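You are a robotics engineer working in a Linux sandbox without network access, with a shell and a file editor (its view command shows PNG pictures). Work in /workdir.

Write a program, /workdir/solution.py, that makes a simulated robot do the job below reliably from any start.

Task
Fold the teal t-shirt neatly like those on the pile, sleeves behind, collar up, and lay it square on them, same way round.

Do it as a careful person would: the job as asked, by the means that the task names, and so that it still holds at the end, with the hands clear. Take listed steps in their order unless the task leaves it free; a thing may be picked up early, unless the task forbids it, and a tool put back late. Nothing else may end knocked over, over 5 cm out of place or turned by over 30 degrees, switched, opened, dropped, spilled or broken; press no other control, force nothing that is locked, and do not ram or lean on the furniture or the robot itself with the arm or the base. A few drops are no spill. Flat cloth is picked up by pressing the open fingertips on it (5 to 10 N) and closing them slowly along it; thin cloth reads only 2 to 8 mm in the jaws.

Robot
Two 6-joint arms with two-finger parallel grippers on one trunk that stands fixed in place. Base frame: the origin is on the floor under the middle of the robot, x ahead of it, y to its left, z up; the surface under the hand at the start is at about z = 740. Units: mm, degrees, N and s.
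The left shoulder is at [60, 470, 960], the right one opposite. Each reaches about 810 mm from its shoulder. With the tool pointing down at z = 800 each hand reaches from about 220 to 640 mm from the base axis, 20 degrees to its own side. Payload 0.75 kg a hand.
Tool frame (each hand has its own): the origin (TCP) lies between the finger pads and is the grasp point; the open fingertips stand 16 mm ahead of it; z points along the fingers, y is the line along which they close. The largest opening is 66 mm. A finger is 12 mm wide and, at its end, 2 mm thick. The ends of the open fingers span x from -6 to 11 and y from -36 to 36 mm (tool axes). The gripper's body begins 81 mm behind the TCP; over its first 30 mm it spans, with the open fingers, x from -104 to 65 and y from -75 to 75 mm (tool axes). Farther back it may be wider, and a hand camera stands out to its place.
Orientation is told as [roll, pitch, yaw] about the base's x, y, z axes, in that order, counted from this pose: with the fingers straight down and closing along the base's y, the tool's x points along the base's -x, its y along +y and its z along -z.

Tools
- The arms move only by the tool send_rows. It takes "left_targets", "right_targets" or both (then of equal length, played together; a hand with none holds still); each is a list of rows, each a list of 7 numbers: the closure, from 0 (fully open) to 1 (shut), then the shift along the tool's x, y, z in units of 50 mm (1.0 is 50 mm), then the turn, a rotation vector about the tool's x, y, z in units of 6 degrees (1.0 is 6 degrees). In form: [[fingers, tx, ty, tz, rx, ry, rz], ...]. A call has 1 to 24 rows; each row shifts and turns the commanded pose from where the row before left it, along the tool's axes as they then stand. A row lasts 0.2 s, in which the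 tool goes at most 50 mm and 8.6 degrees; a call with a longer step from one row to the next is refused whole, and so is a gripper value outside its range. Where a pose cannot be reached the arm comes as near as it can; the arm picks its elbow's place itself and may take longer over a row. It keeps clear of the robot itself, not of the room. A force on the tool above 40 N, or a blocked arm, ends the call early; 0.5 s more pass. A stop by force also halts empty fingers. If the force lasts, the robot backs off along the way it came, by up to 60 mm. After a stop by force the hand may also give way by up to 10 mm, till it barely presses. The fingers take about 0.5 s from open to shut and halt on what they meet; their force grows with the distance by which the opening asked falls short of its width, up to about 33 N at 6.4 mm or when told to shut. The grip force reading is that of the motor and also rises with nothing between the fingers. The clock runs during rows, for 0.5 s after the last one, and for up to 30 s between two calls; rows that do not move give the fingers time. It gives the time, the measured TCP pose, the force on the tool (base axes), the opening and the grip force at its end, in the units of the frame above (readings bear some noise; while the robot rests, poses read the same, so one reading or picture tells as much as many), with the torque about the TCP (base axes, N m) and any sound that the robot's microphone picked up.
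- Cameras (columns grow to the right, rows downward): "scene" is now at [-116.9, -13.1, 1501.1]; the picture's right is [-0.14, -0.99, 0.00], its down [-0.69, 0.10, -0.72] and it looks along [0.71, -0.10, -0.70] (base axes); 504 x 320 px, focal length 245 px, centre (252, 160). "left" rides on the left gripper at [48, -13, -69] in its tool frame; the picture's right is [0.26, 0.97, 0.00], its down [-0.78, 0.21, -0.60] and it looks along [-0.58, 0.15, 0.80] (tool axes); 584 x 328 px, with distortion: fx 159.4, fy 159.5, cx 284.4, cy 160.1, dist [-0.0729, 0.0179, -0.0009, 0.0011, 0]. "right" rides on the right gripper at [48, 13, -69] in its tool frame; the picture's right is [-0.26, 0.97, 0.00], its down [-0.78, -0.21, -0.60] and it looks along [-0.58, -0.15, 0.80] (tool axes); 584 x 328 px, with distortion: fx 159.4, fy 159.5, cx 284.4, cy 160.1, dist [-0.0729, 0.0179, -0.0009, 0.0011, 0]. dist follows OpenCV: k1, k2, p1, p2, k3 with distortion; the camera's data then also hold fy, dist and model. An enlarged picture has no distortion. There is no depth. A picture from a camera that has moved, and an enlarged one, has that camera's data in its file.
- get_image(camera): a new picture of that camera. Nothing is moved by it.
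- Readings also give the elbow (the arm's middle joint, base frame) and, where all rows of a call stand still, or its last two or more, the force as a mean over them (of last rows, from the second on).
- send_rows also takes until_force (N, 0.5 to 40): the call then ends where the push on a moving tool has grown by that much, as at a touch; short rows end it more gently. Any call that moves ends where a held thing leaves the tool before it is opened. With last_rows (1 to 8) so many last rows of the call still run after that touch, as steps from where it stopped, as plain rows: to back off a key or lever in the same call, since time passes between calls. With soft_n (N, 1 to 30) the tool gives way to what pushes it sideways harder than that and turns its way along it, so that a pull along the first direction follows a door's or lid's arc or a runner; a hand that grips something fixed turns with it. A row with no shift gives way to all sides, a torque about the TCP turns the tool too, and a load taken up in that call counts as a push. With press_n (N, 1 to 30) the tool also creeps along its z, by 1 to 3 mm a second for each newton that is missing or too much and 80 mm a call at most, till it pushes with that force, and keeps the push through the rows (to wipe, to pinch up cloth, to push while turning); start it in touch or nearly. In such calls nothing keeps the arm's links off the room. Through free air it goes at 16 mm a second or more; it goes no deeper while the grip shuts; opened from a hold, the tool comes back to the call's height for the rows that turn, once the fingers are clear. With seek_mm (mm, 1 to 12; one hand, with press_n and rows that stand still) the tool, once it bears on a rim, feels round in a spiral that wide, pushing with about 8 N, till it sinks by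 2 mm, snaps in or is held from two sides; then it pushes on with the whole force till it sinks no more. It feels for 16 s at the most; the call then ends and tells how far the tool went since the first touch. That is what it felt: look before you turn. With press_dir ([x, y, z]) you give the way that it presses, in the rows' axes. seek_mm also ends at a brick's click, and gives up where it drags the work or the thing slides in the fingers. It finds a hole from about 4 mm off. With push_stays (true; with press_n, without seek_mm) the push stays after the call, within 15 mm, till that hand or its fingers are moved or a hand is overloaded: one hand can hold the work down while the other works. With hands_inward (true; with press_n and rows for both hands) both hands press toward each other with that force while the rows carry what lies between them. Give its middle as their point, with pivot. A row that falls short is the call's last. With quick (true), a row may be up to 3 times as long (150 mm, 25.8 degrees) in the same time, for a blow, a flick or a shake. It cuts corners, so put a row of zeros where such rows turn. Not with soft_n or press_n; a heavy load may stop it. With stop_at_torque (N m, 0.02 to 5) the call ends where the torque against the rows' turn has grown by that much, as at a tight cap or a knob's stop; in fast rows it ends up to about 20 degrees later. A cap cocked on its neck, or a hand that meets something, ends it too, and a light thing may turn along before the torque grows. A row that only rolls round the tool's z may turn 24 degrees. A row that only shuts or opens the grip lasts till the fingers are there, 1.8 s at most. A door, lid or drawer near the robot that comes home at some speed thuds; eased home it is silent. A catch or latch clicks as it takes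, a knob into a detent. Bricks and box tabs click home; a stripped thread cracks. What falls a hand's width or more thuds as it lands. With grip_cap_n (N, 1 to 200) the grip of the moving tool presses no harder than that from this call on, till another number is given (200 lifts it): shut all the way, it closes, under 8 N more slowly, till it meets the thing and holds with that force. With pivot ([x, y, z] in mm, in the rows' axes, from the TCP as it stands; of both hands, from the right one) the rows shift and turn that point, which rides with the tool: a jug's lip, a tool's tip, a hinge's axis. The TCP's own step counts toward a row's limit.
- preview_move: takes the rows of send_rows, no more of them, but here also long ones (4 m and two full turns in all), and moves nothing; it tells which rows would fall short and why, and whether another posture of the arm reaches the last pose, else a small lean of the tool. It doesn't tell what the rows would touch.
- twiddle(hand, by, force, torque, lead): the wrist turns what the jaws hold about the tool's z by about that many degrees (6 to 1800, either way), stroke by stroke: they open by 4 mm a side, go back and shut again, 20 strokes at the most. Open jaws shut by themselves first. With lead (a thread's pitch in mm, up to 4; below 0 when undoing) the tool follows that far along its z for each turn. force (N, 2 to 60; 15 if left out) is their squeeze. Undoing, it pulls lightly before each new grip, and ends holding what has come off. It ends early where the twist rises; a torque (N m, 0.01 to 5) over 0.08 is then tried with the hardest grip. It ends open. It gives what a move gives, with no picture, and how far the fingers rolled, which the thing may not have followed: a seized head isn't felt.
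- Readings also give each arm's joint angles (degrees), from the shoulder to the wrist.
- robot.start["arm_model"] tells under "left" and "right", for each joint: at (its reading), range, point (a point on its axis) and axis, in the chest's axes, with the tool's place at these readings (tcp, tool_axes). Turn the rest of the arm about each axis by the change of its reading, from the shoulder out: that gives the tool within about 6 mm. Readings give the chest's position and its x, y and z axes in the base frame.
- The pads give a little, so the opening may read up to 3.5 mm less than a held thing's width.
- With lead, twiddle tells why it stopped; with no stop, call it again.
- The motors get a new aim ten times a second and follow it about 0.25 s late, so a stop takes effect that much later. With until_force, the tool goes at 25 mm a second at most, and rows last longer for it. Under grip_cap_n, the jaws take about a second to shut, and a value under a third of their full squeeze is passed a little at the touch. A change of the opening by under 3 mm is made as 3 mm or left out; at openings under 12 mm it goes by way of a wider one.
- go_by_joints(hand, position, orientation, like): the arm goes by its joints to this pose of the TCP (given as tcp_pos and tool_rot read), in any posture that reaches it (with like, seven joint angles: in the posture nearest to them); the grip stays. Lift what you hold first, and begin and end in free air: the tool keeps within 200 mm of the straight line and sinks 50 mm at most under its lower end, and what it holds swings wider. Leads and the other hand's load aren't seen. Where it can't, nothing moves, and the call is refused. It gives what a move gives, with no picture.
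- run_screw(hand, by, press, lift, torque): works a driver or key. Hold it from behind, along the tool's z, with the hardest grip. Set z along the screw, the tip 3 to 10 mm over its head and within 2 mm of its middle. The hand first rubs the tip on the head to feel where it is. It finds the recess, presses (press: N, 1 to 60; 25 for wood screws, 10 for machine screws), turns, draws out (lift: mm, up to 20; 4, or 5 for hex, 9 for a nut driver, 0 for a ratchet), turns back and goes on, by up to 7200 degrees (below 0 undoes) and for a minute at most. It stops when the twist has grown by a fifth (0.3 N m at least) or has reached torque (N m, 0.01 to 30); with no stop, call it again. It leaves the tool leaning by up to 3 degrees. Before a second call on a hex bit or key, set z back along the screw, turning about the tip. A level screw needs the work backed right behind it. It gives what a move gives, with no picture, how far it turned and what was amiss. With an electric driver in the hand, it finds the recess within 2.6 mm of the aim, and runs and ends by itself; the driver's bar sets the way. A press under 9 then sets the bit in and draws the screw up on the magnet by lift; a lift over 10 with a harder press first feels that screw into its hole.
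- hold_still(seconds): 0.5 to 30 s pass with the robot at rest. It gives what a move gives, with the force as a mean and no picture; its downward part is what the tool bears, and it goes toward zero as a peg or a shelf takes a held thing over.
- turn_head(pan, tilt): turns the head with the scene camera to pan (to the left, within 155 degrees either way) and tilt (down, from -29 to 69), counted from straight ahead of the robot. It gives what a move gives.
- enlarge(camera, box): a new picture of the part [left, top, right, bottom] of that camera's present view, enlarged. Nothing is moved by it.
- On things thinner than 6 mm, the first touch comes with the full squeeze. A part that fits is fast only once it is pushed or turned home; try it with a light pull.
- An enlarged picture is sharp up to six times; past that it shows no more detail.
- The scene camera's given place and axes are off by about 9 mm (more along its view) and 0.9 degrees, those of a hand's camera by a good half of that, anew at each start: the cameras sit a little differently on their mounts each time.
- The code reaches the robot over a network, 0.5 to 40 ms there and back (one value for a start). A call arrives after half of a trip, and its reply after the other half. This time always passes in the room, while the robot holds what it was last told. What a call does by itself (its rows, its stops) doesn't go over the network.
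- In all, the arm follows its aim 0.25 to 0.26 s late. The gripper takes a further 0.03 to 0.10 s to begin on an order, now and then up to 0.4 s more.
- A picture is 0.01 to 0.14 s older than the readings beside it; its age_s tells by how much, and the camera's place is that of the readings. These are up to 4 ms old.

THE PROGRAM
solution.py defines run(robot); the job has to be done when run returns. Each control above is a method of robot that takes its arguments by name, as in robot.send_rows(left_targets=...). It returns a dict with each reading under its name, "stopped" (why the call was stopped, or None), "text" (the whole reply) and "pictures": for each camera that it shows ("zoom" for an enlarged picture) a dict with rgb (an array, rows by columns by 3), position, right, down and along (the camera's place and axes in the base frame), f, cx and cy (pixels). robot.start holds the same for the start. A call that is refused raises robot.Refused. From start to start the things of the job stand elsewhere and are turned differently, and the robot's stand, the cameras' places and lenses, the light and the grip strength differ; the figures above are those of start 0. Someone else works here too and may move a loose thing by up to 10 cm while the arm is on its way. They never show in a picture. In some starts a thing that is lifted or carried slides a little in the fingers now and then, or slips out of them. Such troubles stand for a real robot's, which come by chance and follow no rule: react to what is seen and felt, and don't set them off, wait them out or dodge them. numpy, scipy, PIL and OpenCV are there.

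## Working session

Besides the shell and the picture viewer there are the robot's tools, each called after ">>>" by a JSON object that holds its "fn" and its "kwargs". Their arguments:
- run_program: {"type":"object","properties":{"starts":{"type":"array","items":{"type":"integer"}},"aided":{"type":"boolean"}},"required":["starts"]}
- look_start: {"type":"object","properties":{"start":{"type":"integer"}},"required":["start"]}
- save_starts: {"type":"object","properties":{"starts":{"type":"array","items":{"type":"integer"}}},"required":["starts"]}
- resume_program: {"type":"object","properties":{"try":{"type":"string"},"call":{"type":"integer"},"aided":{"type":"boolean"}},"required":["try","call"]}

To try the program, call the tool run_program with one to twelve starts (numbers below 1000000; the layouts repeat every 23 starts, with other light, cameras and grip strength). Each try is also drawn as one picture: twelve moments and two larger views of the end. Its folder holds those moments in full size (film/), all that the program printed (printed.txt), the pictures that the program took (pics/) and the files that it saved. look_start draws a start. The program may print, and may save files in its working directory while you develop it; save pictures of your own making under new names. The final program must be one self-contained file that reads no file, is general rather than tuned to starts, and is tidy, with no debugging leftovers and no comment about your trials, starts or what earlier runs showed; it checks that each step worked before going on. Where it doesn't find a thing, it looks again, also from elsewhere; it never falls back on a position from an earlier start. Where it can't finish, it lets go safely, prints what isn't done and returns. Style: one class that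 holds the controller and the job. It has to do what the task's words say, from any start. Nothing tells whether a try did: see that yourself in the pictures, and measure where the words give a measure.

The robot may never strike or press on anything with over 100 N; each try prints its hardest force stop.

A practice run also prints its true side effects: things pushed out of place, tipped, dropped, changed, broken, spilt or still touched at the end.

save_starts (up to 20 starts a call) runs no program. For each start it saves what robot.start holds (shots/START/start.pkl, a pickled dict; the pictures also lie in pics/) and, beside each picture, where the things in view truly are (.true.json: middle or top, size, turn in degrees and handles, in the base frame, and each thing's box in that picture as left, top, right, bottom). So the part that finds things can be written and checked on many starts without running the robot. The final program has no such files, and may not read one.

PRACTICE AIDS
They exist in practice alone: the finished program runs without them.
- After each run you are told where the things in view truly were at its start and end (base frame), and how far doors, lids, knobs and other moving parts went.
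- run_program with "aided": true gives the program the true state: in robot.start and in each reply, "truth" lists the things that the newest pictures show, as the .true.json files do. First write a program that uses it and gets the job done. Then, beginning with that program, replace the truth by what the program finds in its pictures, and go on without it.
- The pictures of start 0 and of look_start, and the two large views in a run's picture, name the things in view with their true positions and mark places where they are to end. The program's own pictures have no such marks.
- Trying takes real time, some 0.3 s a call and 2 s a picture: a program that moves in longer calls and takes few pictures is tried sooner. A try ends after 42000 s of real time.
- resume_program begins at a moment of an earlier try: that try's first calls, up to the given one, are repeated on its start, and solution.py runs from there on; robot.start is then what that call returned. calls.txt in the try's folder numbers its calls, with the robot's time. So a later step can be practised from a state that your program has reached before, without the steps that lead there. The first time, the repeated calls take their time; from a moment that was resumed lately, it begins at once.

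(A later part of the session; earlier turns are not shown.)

View /workdir/pics/b.png

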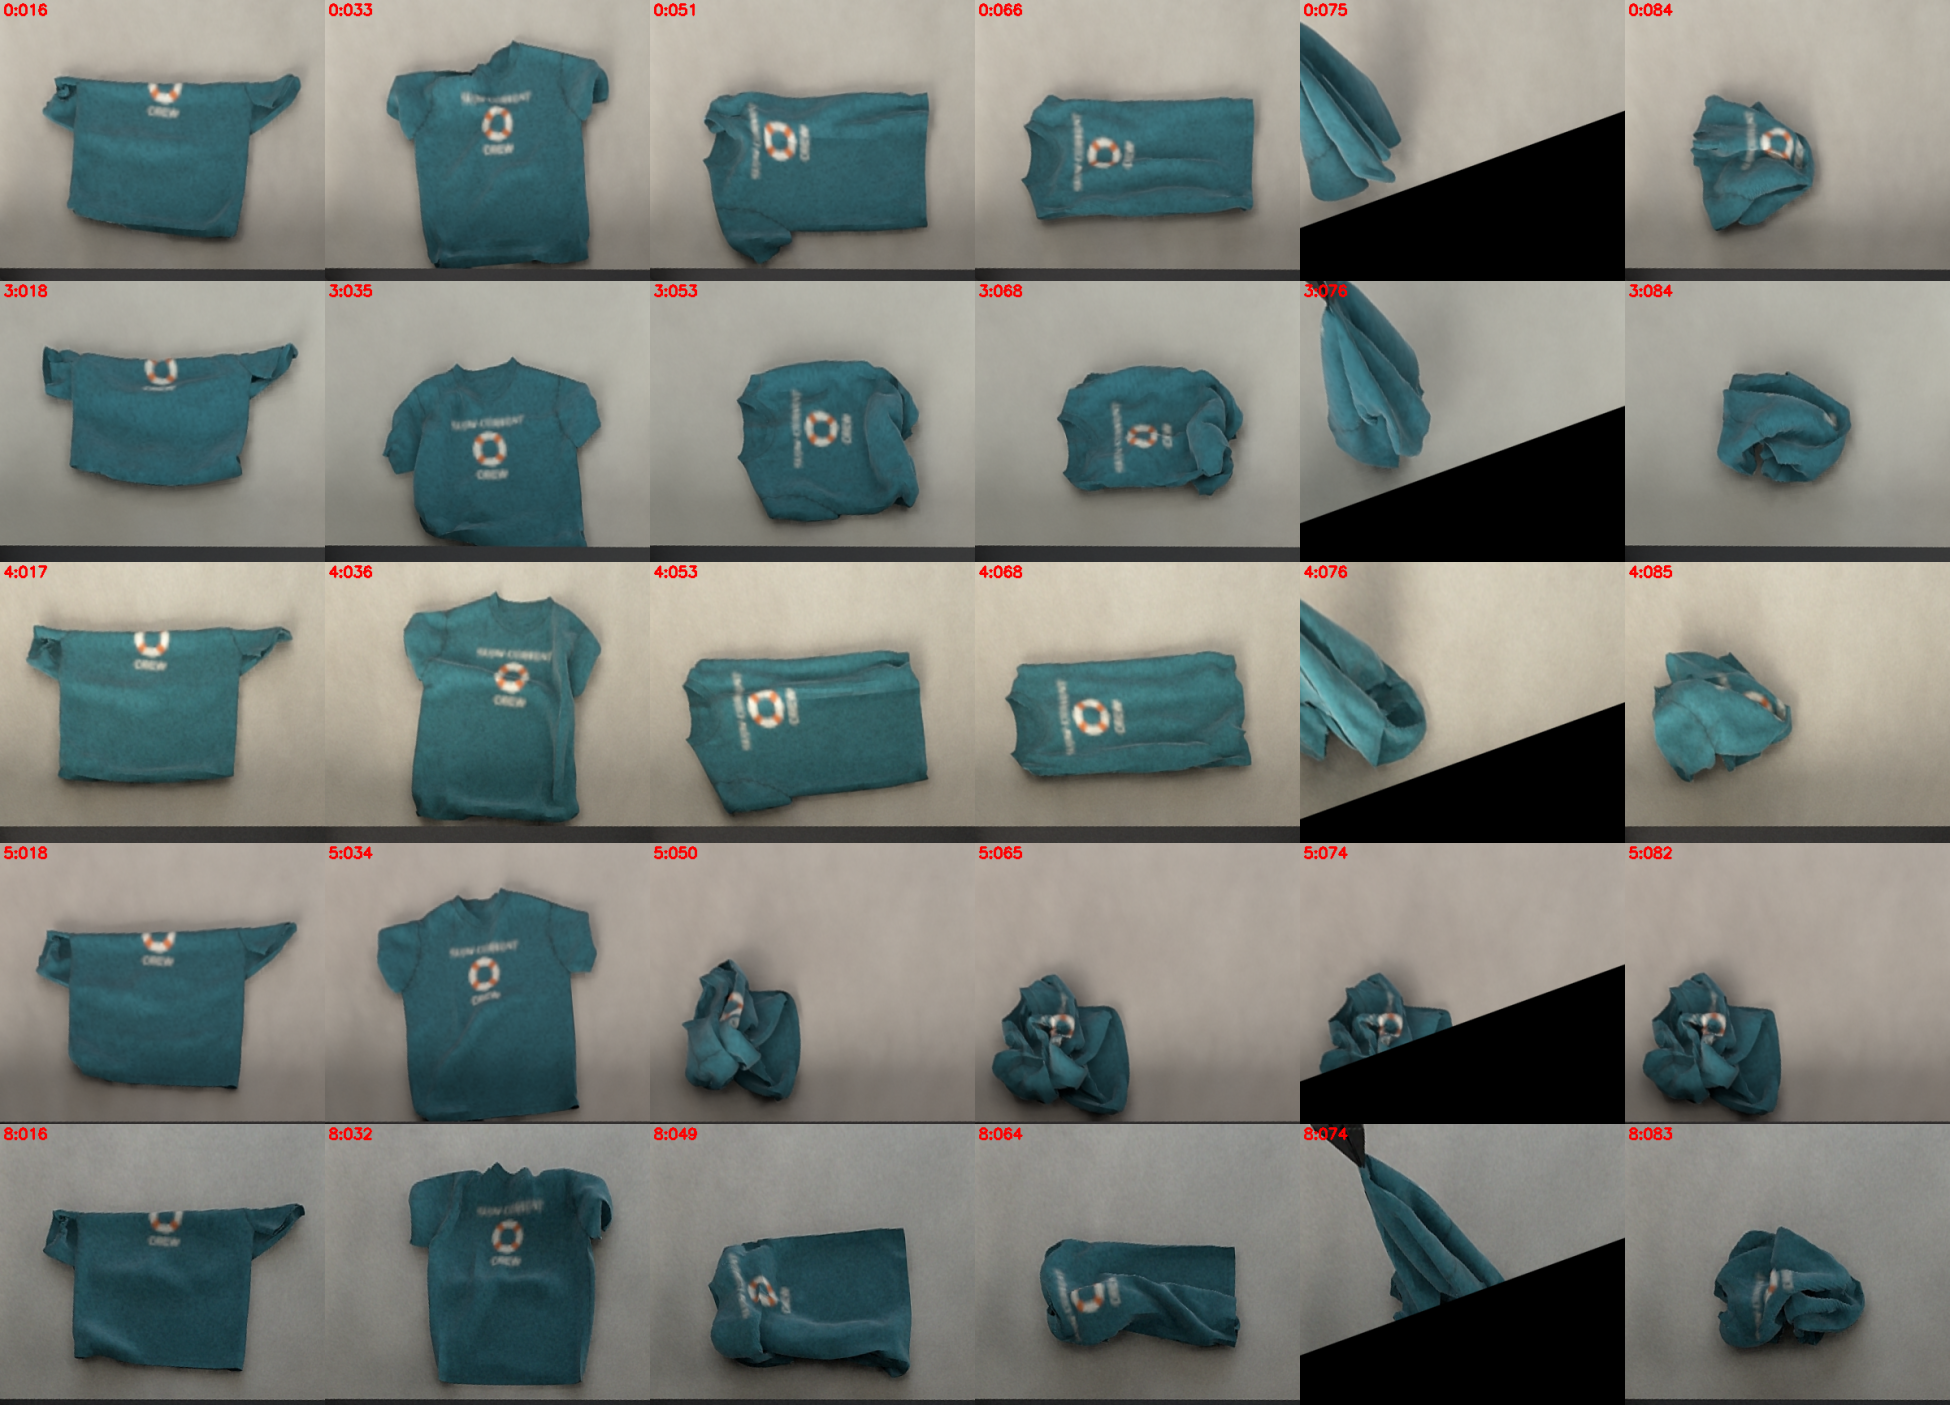

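View /workdir/pics/a.png

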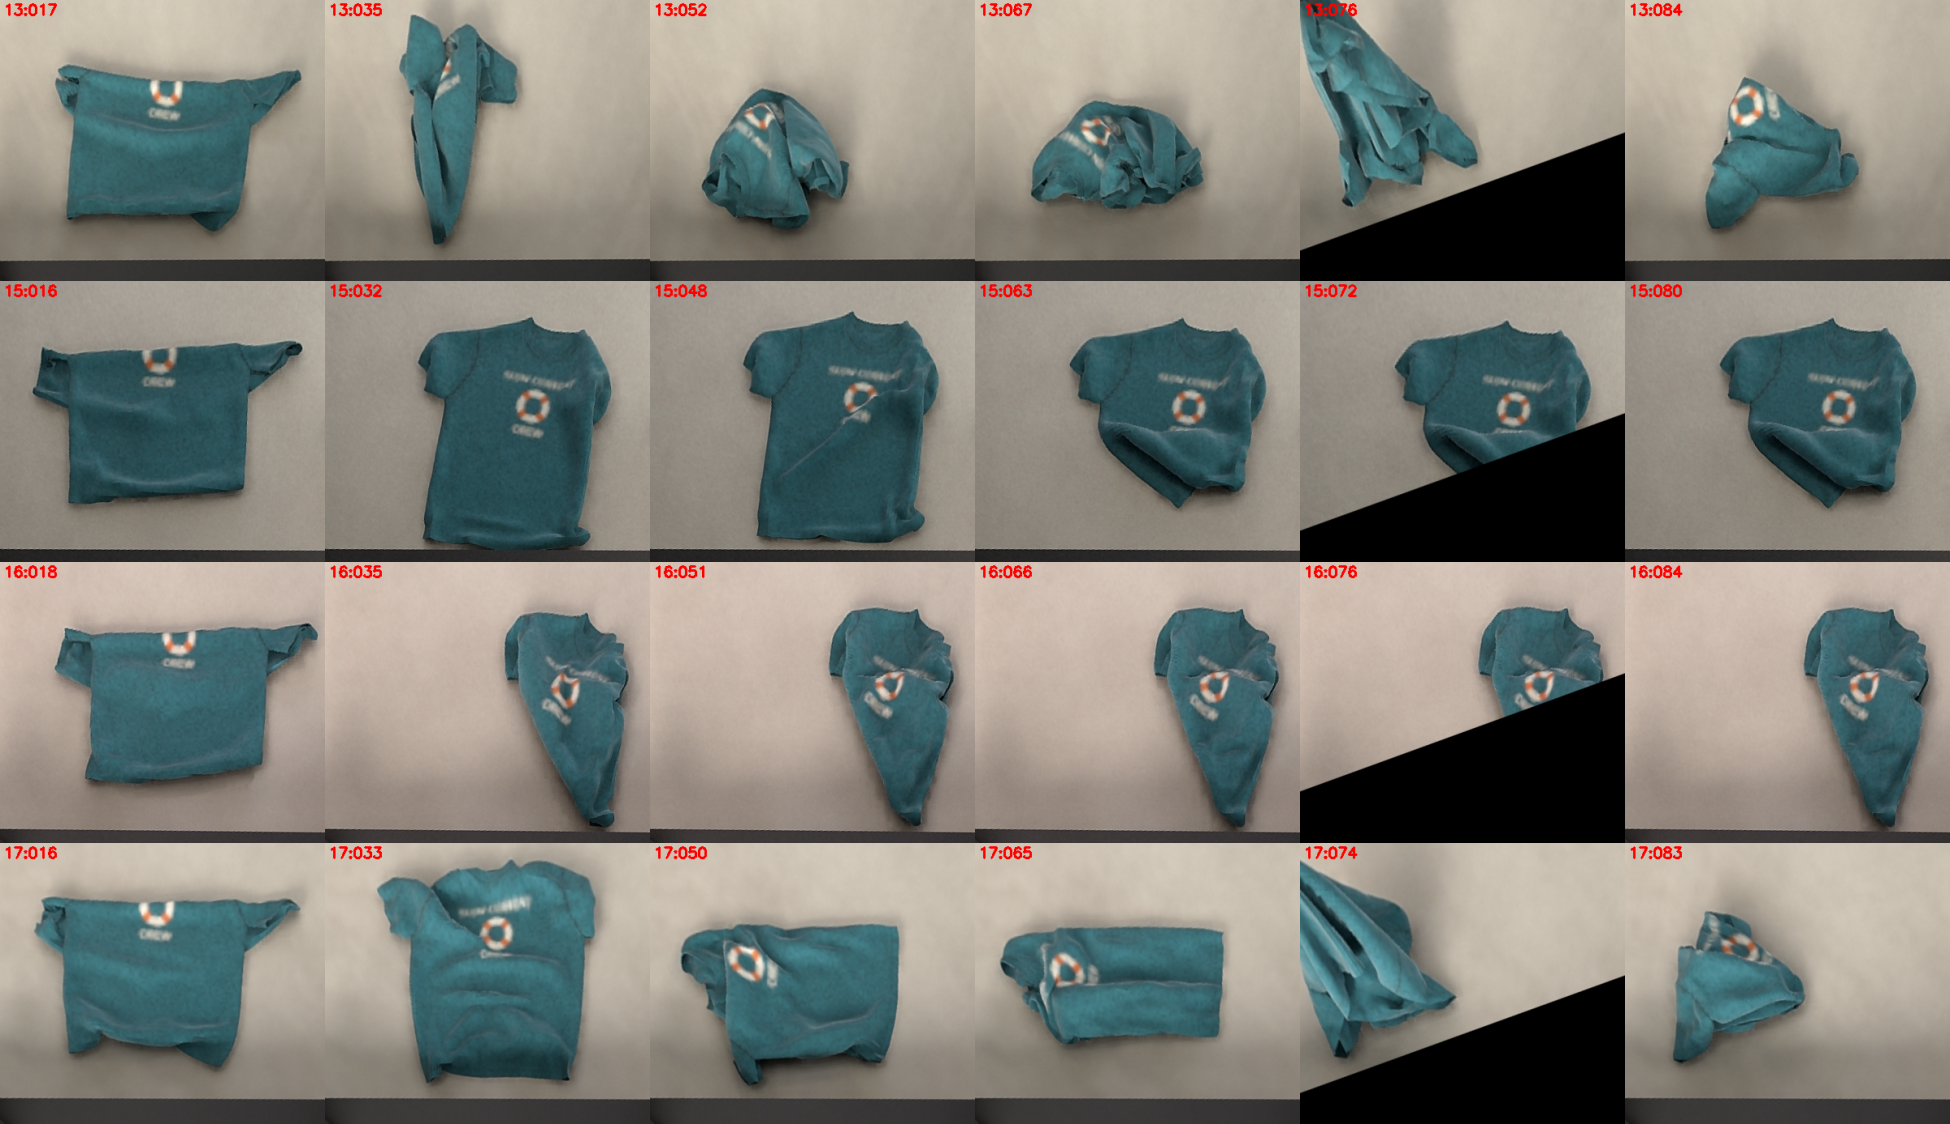

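```bash
cd /workdir; cat dev/lib.py; ls runs | tail -30
```

```text
import time, json
import cv2
import numpy as np
from scipy.spatial.transform import Rotation as Rot

HANDS = ('left', 'right')
DOWN = np.diag([-1., 1., -1.])
SHOULDER = {'left': np.array([60., 470., 960.]), 'right': np.array([60., -470., 960.])}
TABLE = 740.


def log(*a):
    with open('log.txt','a') as f: print(*a,file=f)


def rpy(a):
    return Rot.from_euler('xyz', a, degrees=True).as_matrix() @ DOWN


def turn(axis, deg):
    axis = np.asarray(axis, float)
    return Rot.from_rotvec(axis / np.linalg.norm(axis) * np.radians(deg)).as_matrix()


def tool(yaw=0., lean=0., toward=None):
    """fingers down, turned by yaw, then leaned so that they point toward the given azimuth"""
    toward = yaw if toward is None else toward
    t = np.radians(toward)
    return turn([np.sin(t), -np.cos(t), 0], lean) @ turn([0, 0, 1], yaw) @ DOWN


def azim(h, p):
    return np.degrees(np.arctan2(p[1] - SHOULDER[h][1], p[0] - SHOULDER[h][0]))


class Bot:
    def __init__(self, robot):
        self.robot = robot
        self.r = robot.start
        self.cmd = {h: self.pose(h) for h in HANDS}
        self.grip = {h: 0. if self.r[h + '_grip_width'] > 40 else 1. for h in HANDS}
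        self.t0 = time.time()
        self.n = 0

    def pose(self, h):
        return np.array(self.r[h + '_tcp_pos'], float), rpy(self.r[h + '_tool_rot'])

    def say(self, tag=''):
        r = self.r
        s = f"[{tag}] t={r['time_s']} real={time.time()-self.t0:.0f} stop={r['stopped']}"
        for h in HANDS:
            s += f"\n    {h[0]} p={r[h+'_tcp_pos']} cmd={np.round(self.cmd[h][0],1).tolist()} rot={r[h+'_tool_rot']} F={r[h+'_contact_force']} w={r[h+'_grip_width']} gf={r[h+'_gripper_force']}"
        log(s)

    def truth(self, r=None):
        r = r or self.robot.get_image(camera='scene')
        for t in r.get('truth', []):
            if 'teal' in t['name']:
                log('   truth', {k: np.array(v).tolist() for k, v in t.items() if k not in ('name', 'corners','box')})
                return t

    def play(self, paths, **kw):
        """paths: hand -> list of (p, R, grip), one a row"""
        n = max(len(v) for v in paths.values())
        for a in range(0, n, 24):
            args = {}
            for h, path in paths.items():
                p, R = self.cmd[h]
                rows = []
                for i in range(a, min(n, a + 24)):
                    q, S, g = path[min(i, len(path) - 1)]
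                    rows.append([float(g), *map(float, R.T @ (q - p) / 50), *map(float, np.degrees(Rot.from_matrix(R.T @ S).as_rotvec()) / 6)])
                    p, R = np.array(q, float), S
                    self.grip[h] = g
                self.cmd[h] = (p, R)
                args[h + '_targets'] = rows
            self.r = self.robot.send_rows(**args, **kw)
            if self.r['stopped']:
                log('STOPPED', self.r['stopped'])
                for h in paths:
                    self.cmd[h] = self.pose(h)
                return False
        return True

    def plan(self, legs, step=40., deg=8.):
        """legs: list of {hand: (p, R[, grip])}"""
        hands = [h for h in HANDS if any(h in l for l in legs)]
        cur = {h: (*self.cmd[h], self.grip[h]) for h in hands}
        paths = {h: [] for h in hands}
        for leg in legs:
            goal = {}
            n = leg.get('n', 1)
            for h in hands:
                g = list(leg.get(h, ())) + [None] * 3
                goal[h] = tuple(c if v is None else v for v, c in zip(g, cur[h]))
                p, R, _ = goal[h]
                n = max(n, int(np.ceil(np.linalg.norm(np.subtract(p, cur[h][0])) / leg.get('step', step))),
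                        int(np.ceil(np.degrees(Rot.from_matrix(cur[h][1].T @ R).magnitude()) / deg)))
            for h in hands:
                (p, R, g), (q, S, e) = cur[h], goal[h]
                rv = Rot.from_matrix(R.T @ S).as_rotvec()
                for i in range(1, n + 1):
                    t = i / n
                    paths[h].append((np.add(p, np.subtract(q, p) * t), R @ Rot.from_rotvec(rv * t).as_matrix(), g + (e - g) * t))
            cur = goal
        return paths

    def go(self, *legs, step=40., deg=8., **kw):
        return self.play(self.plan(legs, step, deg), **kw)

    def shot(self, cam='scene'):
        return self.robot.get_image(camera=cam)

    def zoom(self, box):
        return self.robot.enlarge(camera='scene', box=box)

    def lean_to(self, h, p, yaw, toward, most=90., arm=585.):
        """least lean with which the point is in reach, and what is then still missing"""
        leans = np.radians(np.arange(0, most + .1, .5))
        t = np.radians(toward)
        z = np.stack([np.sin(leans) * np.cos(t), np.sin(leans) * np.sin(t), -np.cos(leans)], 1)
        d = np.linalg.norm(np.asarray(p) - 200 * z - SHOULDER[h], axis=1) - arm
        i = int(np.argmax(d <= 0)) if d.min() <= 0 else int(np.argmin(d))
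        return np.degrees(leans[i]), max(d[i], 0.)

    def reach(self, h, p, yaw=None, lean=0.):
        a = azim(h, p)
        yaw = a if yaw is None else yaw
        return np.array(p, float), tool(yaw, max(lean, self.lean_to(h, p, yaw, a)[0]), a)

    def stance(self, h, xy, ridge=None):
        """yaw and lean for a pinch whose ridge runs along the given azimuth"""
        p = np.array([*xy[:2], TABLE + 16])
        a = azim(h, p)
        off = 0 if ridge is None else (ridge - a + 90) % 180 - 90
        for k in np.arange(1, -.01, -.05):
            yaw = a + k * off
            lean, miss = self.lean_to(h, p, yaw, yaw, 38.)
            if not miss:
                break
        return yaw, lean

    def pinch(self, spots, open_=0.3, press=5):
        """spots: hand -> (xy, ridge)"""
        st = {h: self.stance(h, *spots[h]) for h in spots}
        R = {h: tool(*st[h]) for h in spots}
        self.yaw = {h: st[h][0] for h in spots}
        tip = {h: np.array([*spots[h][0][:2], TABLE]) - 16 * R[h][:, 2] for h in spots}
        log('pinch', {h: (np.round(spots[h][0][:2]).tolist(), np.round(st[h]).tolist()) for h in spots})
        self.go({h: (*self.reach(h, tip[h] + [0, 0, 170], *st[h]), open_) for h in spots}, {h: (tip[h] + [0, 0, 45], R[h]) for h in spots}, step=48)
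        aim = {h: tip[h] + [0, 0, 2] - np.clip(self.pose(h)[0] - self.cmd[h][0], -10, 10) * [1, 1, 0] for h in spots}
        self.go({**{h: (aim[h], None) for h in spots}, 'n': 3})
        self.say('near')
        self.go({**{h: (self.cmd[h][0] - [0, 0, 3], None) for h in spots}, 'n': 3}, press_n=press)
        self.say('pressed'); self.extra()
        for k in range(2):
            if self.go({**{h: (self.cmd[h][0] - [0, 0, 2.4], None, 1.) for h in spots}, 'n': 3}, press_n=press): break
        self.say('pinched'); self.extra()
        for h in spots: self.cmd[h] = self.pose(h)

    def extra(self):
        log('   text:', [l for l in self.r['text'].split('\n') if not l.startswith(('left_', 'right_', 'chest', 'head', 'time', 'left j', 'right j'))])

    def release(self, hands, open_=0.45, back=60):
        for k in range(3):
            if self.go({**{h: (self.cmd[h][0]+[0,0,2], None, open_) for h in hands}, 'n': 2}, {'n': 1},
                {h: (self.cmd[h][0] - back * self.cmd[h][1][:, 2] + [0, 0, 20], None) for h in hands}): break
        self.say('released')

    def park(self, hands=HANDS):
        self.go({h: self.reach(h, self.cmd[h][0] + [0, 0, 90]) for h in hands if self.cmd[h][0][2] < 900}, {h: PARK[h] for h in hands}, step=48)
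        for h in hands:
            self.r = self.robot.go_by_joints(hand=h, position=list(PARK[h][0]), orientation=[0, 0, 0])
            self.cmd[h] = (np.array(PARK[h][0], float), PARK[h][1])

    def bar(self):
        l, r = self.cmd['left'][0], self.cmd['right'][0]
        d = l - r
        return np.array([*(l + r) / 2, np.degrees(np.arctan2(d[1], d[0])), np.linalg.norm(d) / 2])

    def carry(self, *keys, step=45., **kw):
        """keys: (x, y, z, azimuth from right to left hand, half width)"""
        cur = self.bar()
        legs = []
        for key in keys:
            key = np.array([c if k is None else k for k, c in zip(key, cur)], float)
            d = key - cur
            n = int(np.ceil(max((np.linalg.norm(d[:3]) + abs(np.radians(d[3])) * cur[4] + abs(d[4])) / step, abs(d[3]) / 7, 1)))
            for i in range(1, n + 1):
                x, y, z, a, w = cur + d * i / n
                leg = {}
                for h, s in (('left', 1), ('right', -1)):
                    self.yaw[h] += d[3] / n
                    leg[h] = self.reach(h, [x + s * w * np.cos(np.radians(a)), y + s * w * np.sin(np.radians(a)), z], self.yaw[h])
                legs.append(leg)
            cur = key
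        return self.go(*legs, step=49., deg=8.5, **kw)

    def table_shot(self):
        self.r = self.robot.turn_head(pan=8, tilt=50)
        p = self.shot()['pictures']['scene']
        P = np.array([[x, y, TABLE] for x in (220, 800) for y in (-200, 550)]) - p['position']
        z = P @ p['along']
        u = p['cx'] + p['f'] * (P @ p['right']) / z
        v = p['cy'] + p['f'] * (P @ p['down']) / z
        return self.truth(self.zoom([int(u.min()), int(v.min()), int(u.max()), int(v.max())]))


PARK = {'left': ([300, 640, 1050], tool(0)), 'right': ([330, -450, 1050], tool(0))}


def which(robot):
    c = robot.start['truth'][0]['centre']
    C = [(446,159),(426,18),(351,133),(345,20),(335,49),(416,44),(325,105),(454,164),(411,115),(484,153),(557,186),(396,158),(439,64),(439,66),(368,125),(349,147),(408,39),(381,117),(461,157),(427,85)]
    return int(np.argmin([np.hypot(c[0]-x, c[1]-y) for x, y in C]))
004_start0
005_start1
005_start3
005_start4
005_start5
006_start1
006_start12
006_start13
006_start16
006_start17
006_start19
006_start3
006_start4
006_start5
006_start8
007_start13
008_start3
009_start0
009_start10
009_start13
009_start4
010_start0
010_start13
010_start15
010_start16
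010_start17
010_start3
010_start4
010_start5
010_start8
```

```bash
cd /workdir; cat dev/e6.py; cat dev/vis.py dev/mont.py dev/seq.py
```

```text
def unit(v): return np.asarray(v,float)/np.linalg.norm(v)
def az(v): return np.degrees(np.arctan2(v[1],v[0]))
def run(robot):
    b=Bot(robot); k=which(robot); T=robot.start['truth'][0]
    op=[.3,.5,.6][k%3]; log('open',op)
    b.r=robot.turn_head(pan=8,tilt=50)
    c=np.array(T['centre']); cs=np.array(T['corners'])
    inward=lambda p,d: p[:2]+unit((c-p)[:2])*d
    yc=140
    b.pinch({'left':(inward(cs[1],16),None),'right':(inward(cs[2],12),None)},.3)
    b.carry((400,None,950,90,170),(330,yc,1080,90,236),(300,yc,1000,90,236),(480,yc,800,90,236),(570,yc,768,90,225)); b.say('laid1')
    b.release(HANDS); b.park(); T=b.table_shot()
    # hem
    oc=np.array(T['own_corners']); c=np.array(T['centre'])
    hem=oc[:2][np.argsort(-oc[:2,1])][:,:2]
    if np.linalg.norm(hem[0]-hem[1])<270: return
    u=unit(hem[0]-hem[1]); v=np.array([-u[1],u[0]]); v*=np.sign(v@(c[:2]-hem[0]))
    ins=(1-op)*33+6
    b.pinch({'left':(hem[0]-ins*u+12*v,az(v)),'right':(hem[1]+ins*u+12*v,az(v))},op)
    b.carry((420,None,950,90,None),(450,yc,1190,90,None),(590,yc,1170,90,None),(560,yc,1080,90,None),(340,yc,810,90,None),(255,yc,764,90,None)); b.say('laid2')
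    b.release(HANDS); b.park(); T=b.table_shot()
    # first side
    oc=np.array(T['own_corners']); N=np.array(T['neck'][:2]); H=oc[:2,:2].mean(0)
    a=unit(N-H); n=np.array([a[1],-a[0]])
    b.pinch({'left':(N-28*a+90*n,az(a)),'right':(H+22*a+90*n,az(a))},op)
    b.carry((420,None,930,None,None),(380,140,1110,45,None),(290,170,1090,90,None),(300,170,1020,90,None),(460,170,800,90,None),(530,170,768,90,None)); b.say('laid3')
    l,r=b.pose('left')[0][:2],b.pose('right')[0][:2]
    b.release(HANDS); b.park(); T=b.table_shot()
    # second side
    a=unit(l-r); n=np.array([a[1],-a[0]])
    b.pinch({'left':(l-180*n,az(a)),'right':(r-180*n,az(a))},op)
    s=b.bar()
    b.carry((s[0]+50,None,850,None,None),(s[0]+130,None,915,None,None),(s[0]+120,None,890,None,None),(s[0]+50,None,795,None,None),(s[0]-15,None,768,None,None)); b.say('laid4')
    l2,r2=b.pose('left')[0][:2],b.pose('right')[0][:2]
    b.release(HANDS); b.park(); T=b.table_shot()
    # cross fold
    N=np.array(T['neck'][:2]); a=unit(l2-r2); n=np.array([a[1],-a[0]])
    P=l2+90*n; P=P+a*((N-P)@a-212)
    h='left'
    b.pinch({h:(P,az(n))},op)
    y=b.yaw[h]; p=b.cmd[h][0]; a3=np.array([*a,0]); up=np.array([0,0,1.])
    b.go({h:b.reach(h,p+up*250,y)},{h:b.reach(h,p+up*250+a3*200,y)}); b.say('hang')
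    b.r=robot.turn_head(pan=20,tilt=45); b.zoom([170,60,334,200])
    b.go({h:b.reach(h,p+up*200+a3*185,y)},{h:b.reach(h,p+up*45+a3*20,y)},{h:b.reach(h,p+up*12-a3*30,y)}); b.say('laid5')
    b.release([h]); b.park([h]); b.table_shot(); b.say('end')
import numpy as np, cv2, json, pickle
def load(path):
    p=json.load(open(path[:-4]+'.json'))
    for k in ('position','right','down','along'): p[k]=np.array(p[k],float)
    p['rgb']=cv2.imread(path)[:,:,::-1].copy()
    return p
def proj(p,P):
    d=np.asarray(P,float)-p['position'];z=d@p['along']
    x=(d@p['right'])/z;y=(d@p['down'])/z
    if 'dist' in p and p['dist'] is not None:
        k1,k2,p1,p2,k3=p['dist'];r2=x*x+y*y;s=1+k1*r2+k2*r2*r2+k3*r2**3
        x,y=x*s+2*p1*x*y+p2*(r2+2*x*x),y*s+p1*(r2+2*y*y)+2*p2*x*y
    return np.stack([p['cx']+p['f']*x,p['cy']+p.get('fy',p['f'])*y],-1)
def top(p,z=740,x=(100,1000),y=(-700,700),s=2.):
    X,Y=np.meshgrid(np.arange(x[1],x[0],-s),np.arange(y[1],y[0],-s),indexing='ij')
    uv=proj(p,np.stack([X,Y,np.full_like(X,z)],-1)).astype(np.float32)
    return cv2.remap(p['rgb'],uv[...,0]-.5,uv[...,1]-.5,cv2.INTER_LINEAR)
import sys,cv2,numpy as np,glob
def mont(files,out='/workdir/pics/a.png',cols=3,w=600,label=True):
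    ims=[]
    for f in files:
        im=cv2.imread(f) if isinstance(f,str) else f
        h=int(im.shape[0]*w/im.shape[1]);im=cv2.resize(im,(w,h),interpolation=cv2.INTER_CUBIC if w>im.shape[1] else cv2.INTER_AREA)
        if label and isinstance(f,str):
            t=f.replace('/workdir/','').replace('runs/','').replace('pics/','').replace('.png','')
            cv2.putText(im,t,(4,14),0,.45,(0,0,0),3);cv2.putText(im,t,(4,14),0,.45,(0,255,255),1)
        ims.append(im)
    H=max(i.shape[0] for i in ims)
    ims=[np.pad(i,((0,H-i.shape[0]),(0,0),(0,0))) for i in ims]
    while len(ims)%cols: ims.append(np.zeros_like(ims[0]))
    cv2.imwrite(out,np.vstack([np.hstack(ims[i:i+cols]) for i in range(0,len(ims),cols)]))
if __name__=='__main__':
    mont(sys.argv[3:],cols=int(sys.argv[1]),w=int(sys.argv[2]))
import sys,glob;sys.path.insert(0,'/workdir/dev')
from vis import *; from mont import mont
run=sys.argv[1]; starts=sys.argv[2].split(','); w=int(sys.argv[3]) if len(sys.argv)>3 else 320
rows=[]
for s in starts:
    r=[]
    for f in sorted(glob.glob(f'/workdir/runs/{run}_start{s}/pics/*zoom.png')):
        p=load(f)
        im=top(p,744,(200,720),(-130,470),1.5)[:,:,::-1].copy()
        cv2.putText(im,f'{s}:{f[-12:-9]}',(4,18),0,.6,(0,0,255),2); r.append(im)
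    rows.append(r)
n=max(map(len,rows))
mont([im for r in rows for im in r+[r[0]*0]*(n-len(r))],cols=n,w=w)
```

```bash
cd /workdir; python3 dev/seq.py 010 0,4,5,8 300; cat runs/010_start0/calls.txt | cut -c1-110 | tail -45
```

```text
22 49.7 s go_by_joints
23 50.4 s go_by_joints
24 51.5 s turn_head
25 51.5 s get_image
26 51.5 s enlarge
27 55.4 s send_rows
28 56.5 s send_rows
29 57.6 s send_rows
30 64.2 s send_rows
31 69.5 s send_rows
32 71.4 s send_rows
33 72.9 s send_rows
34 78.3 s send_rows
35 79.0 s send_rows
36 79.7 s go_by_joints
37 80.5 s go_by_joints
38 81.5 s turn_head
39 81.5 s get_image
40 81.5 s enlarge
41 85.0 s send_rows
42 86.2 s send_rows
43 87.3 s send_rows
44 93.8 s send_rows
45 96.7 s send_rows
46 98.2 s send_rows
47 102.3 s send_rows
48 103.1 s go_by_joints
49 103.8 s go_by_joints
50 104.8 s turn_head
51 104.8 s get_image
52 104.8 s enlarge
53 108.2 s send_rows
54 109.3 s send_rows
55 110.4 s send_rows
56 117.1 s send_rows
57 120.1 s send_rows
58 121.2 s turn_head
59 121.2 s enlarge
60 123.8 s send_rows
61 125.3 s send_rows
62 129.4 s send_rows
63 130.1 s go_by_joints
64 131.3 s turn_head
65 131.3 s get_image
66 131.3 s enlarge
```

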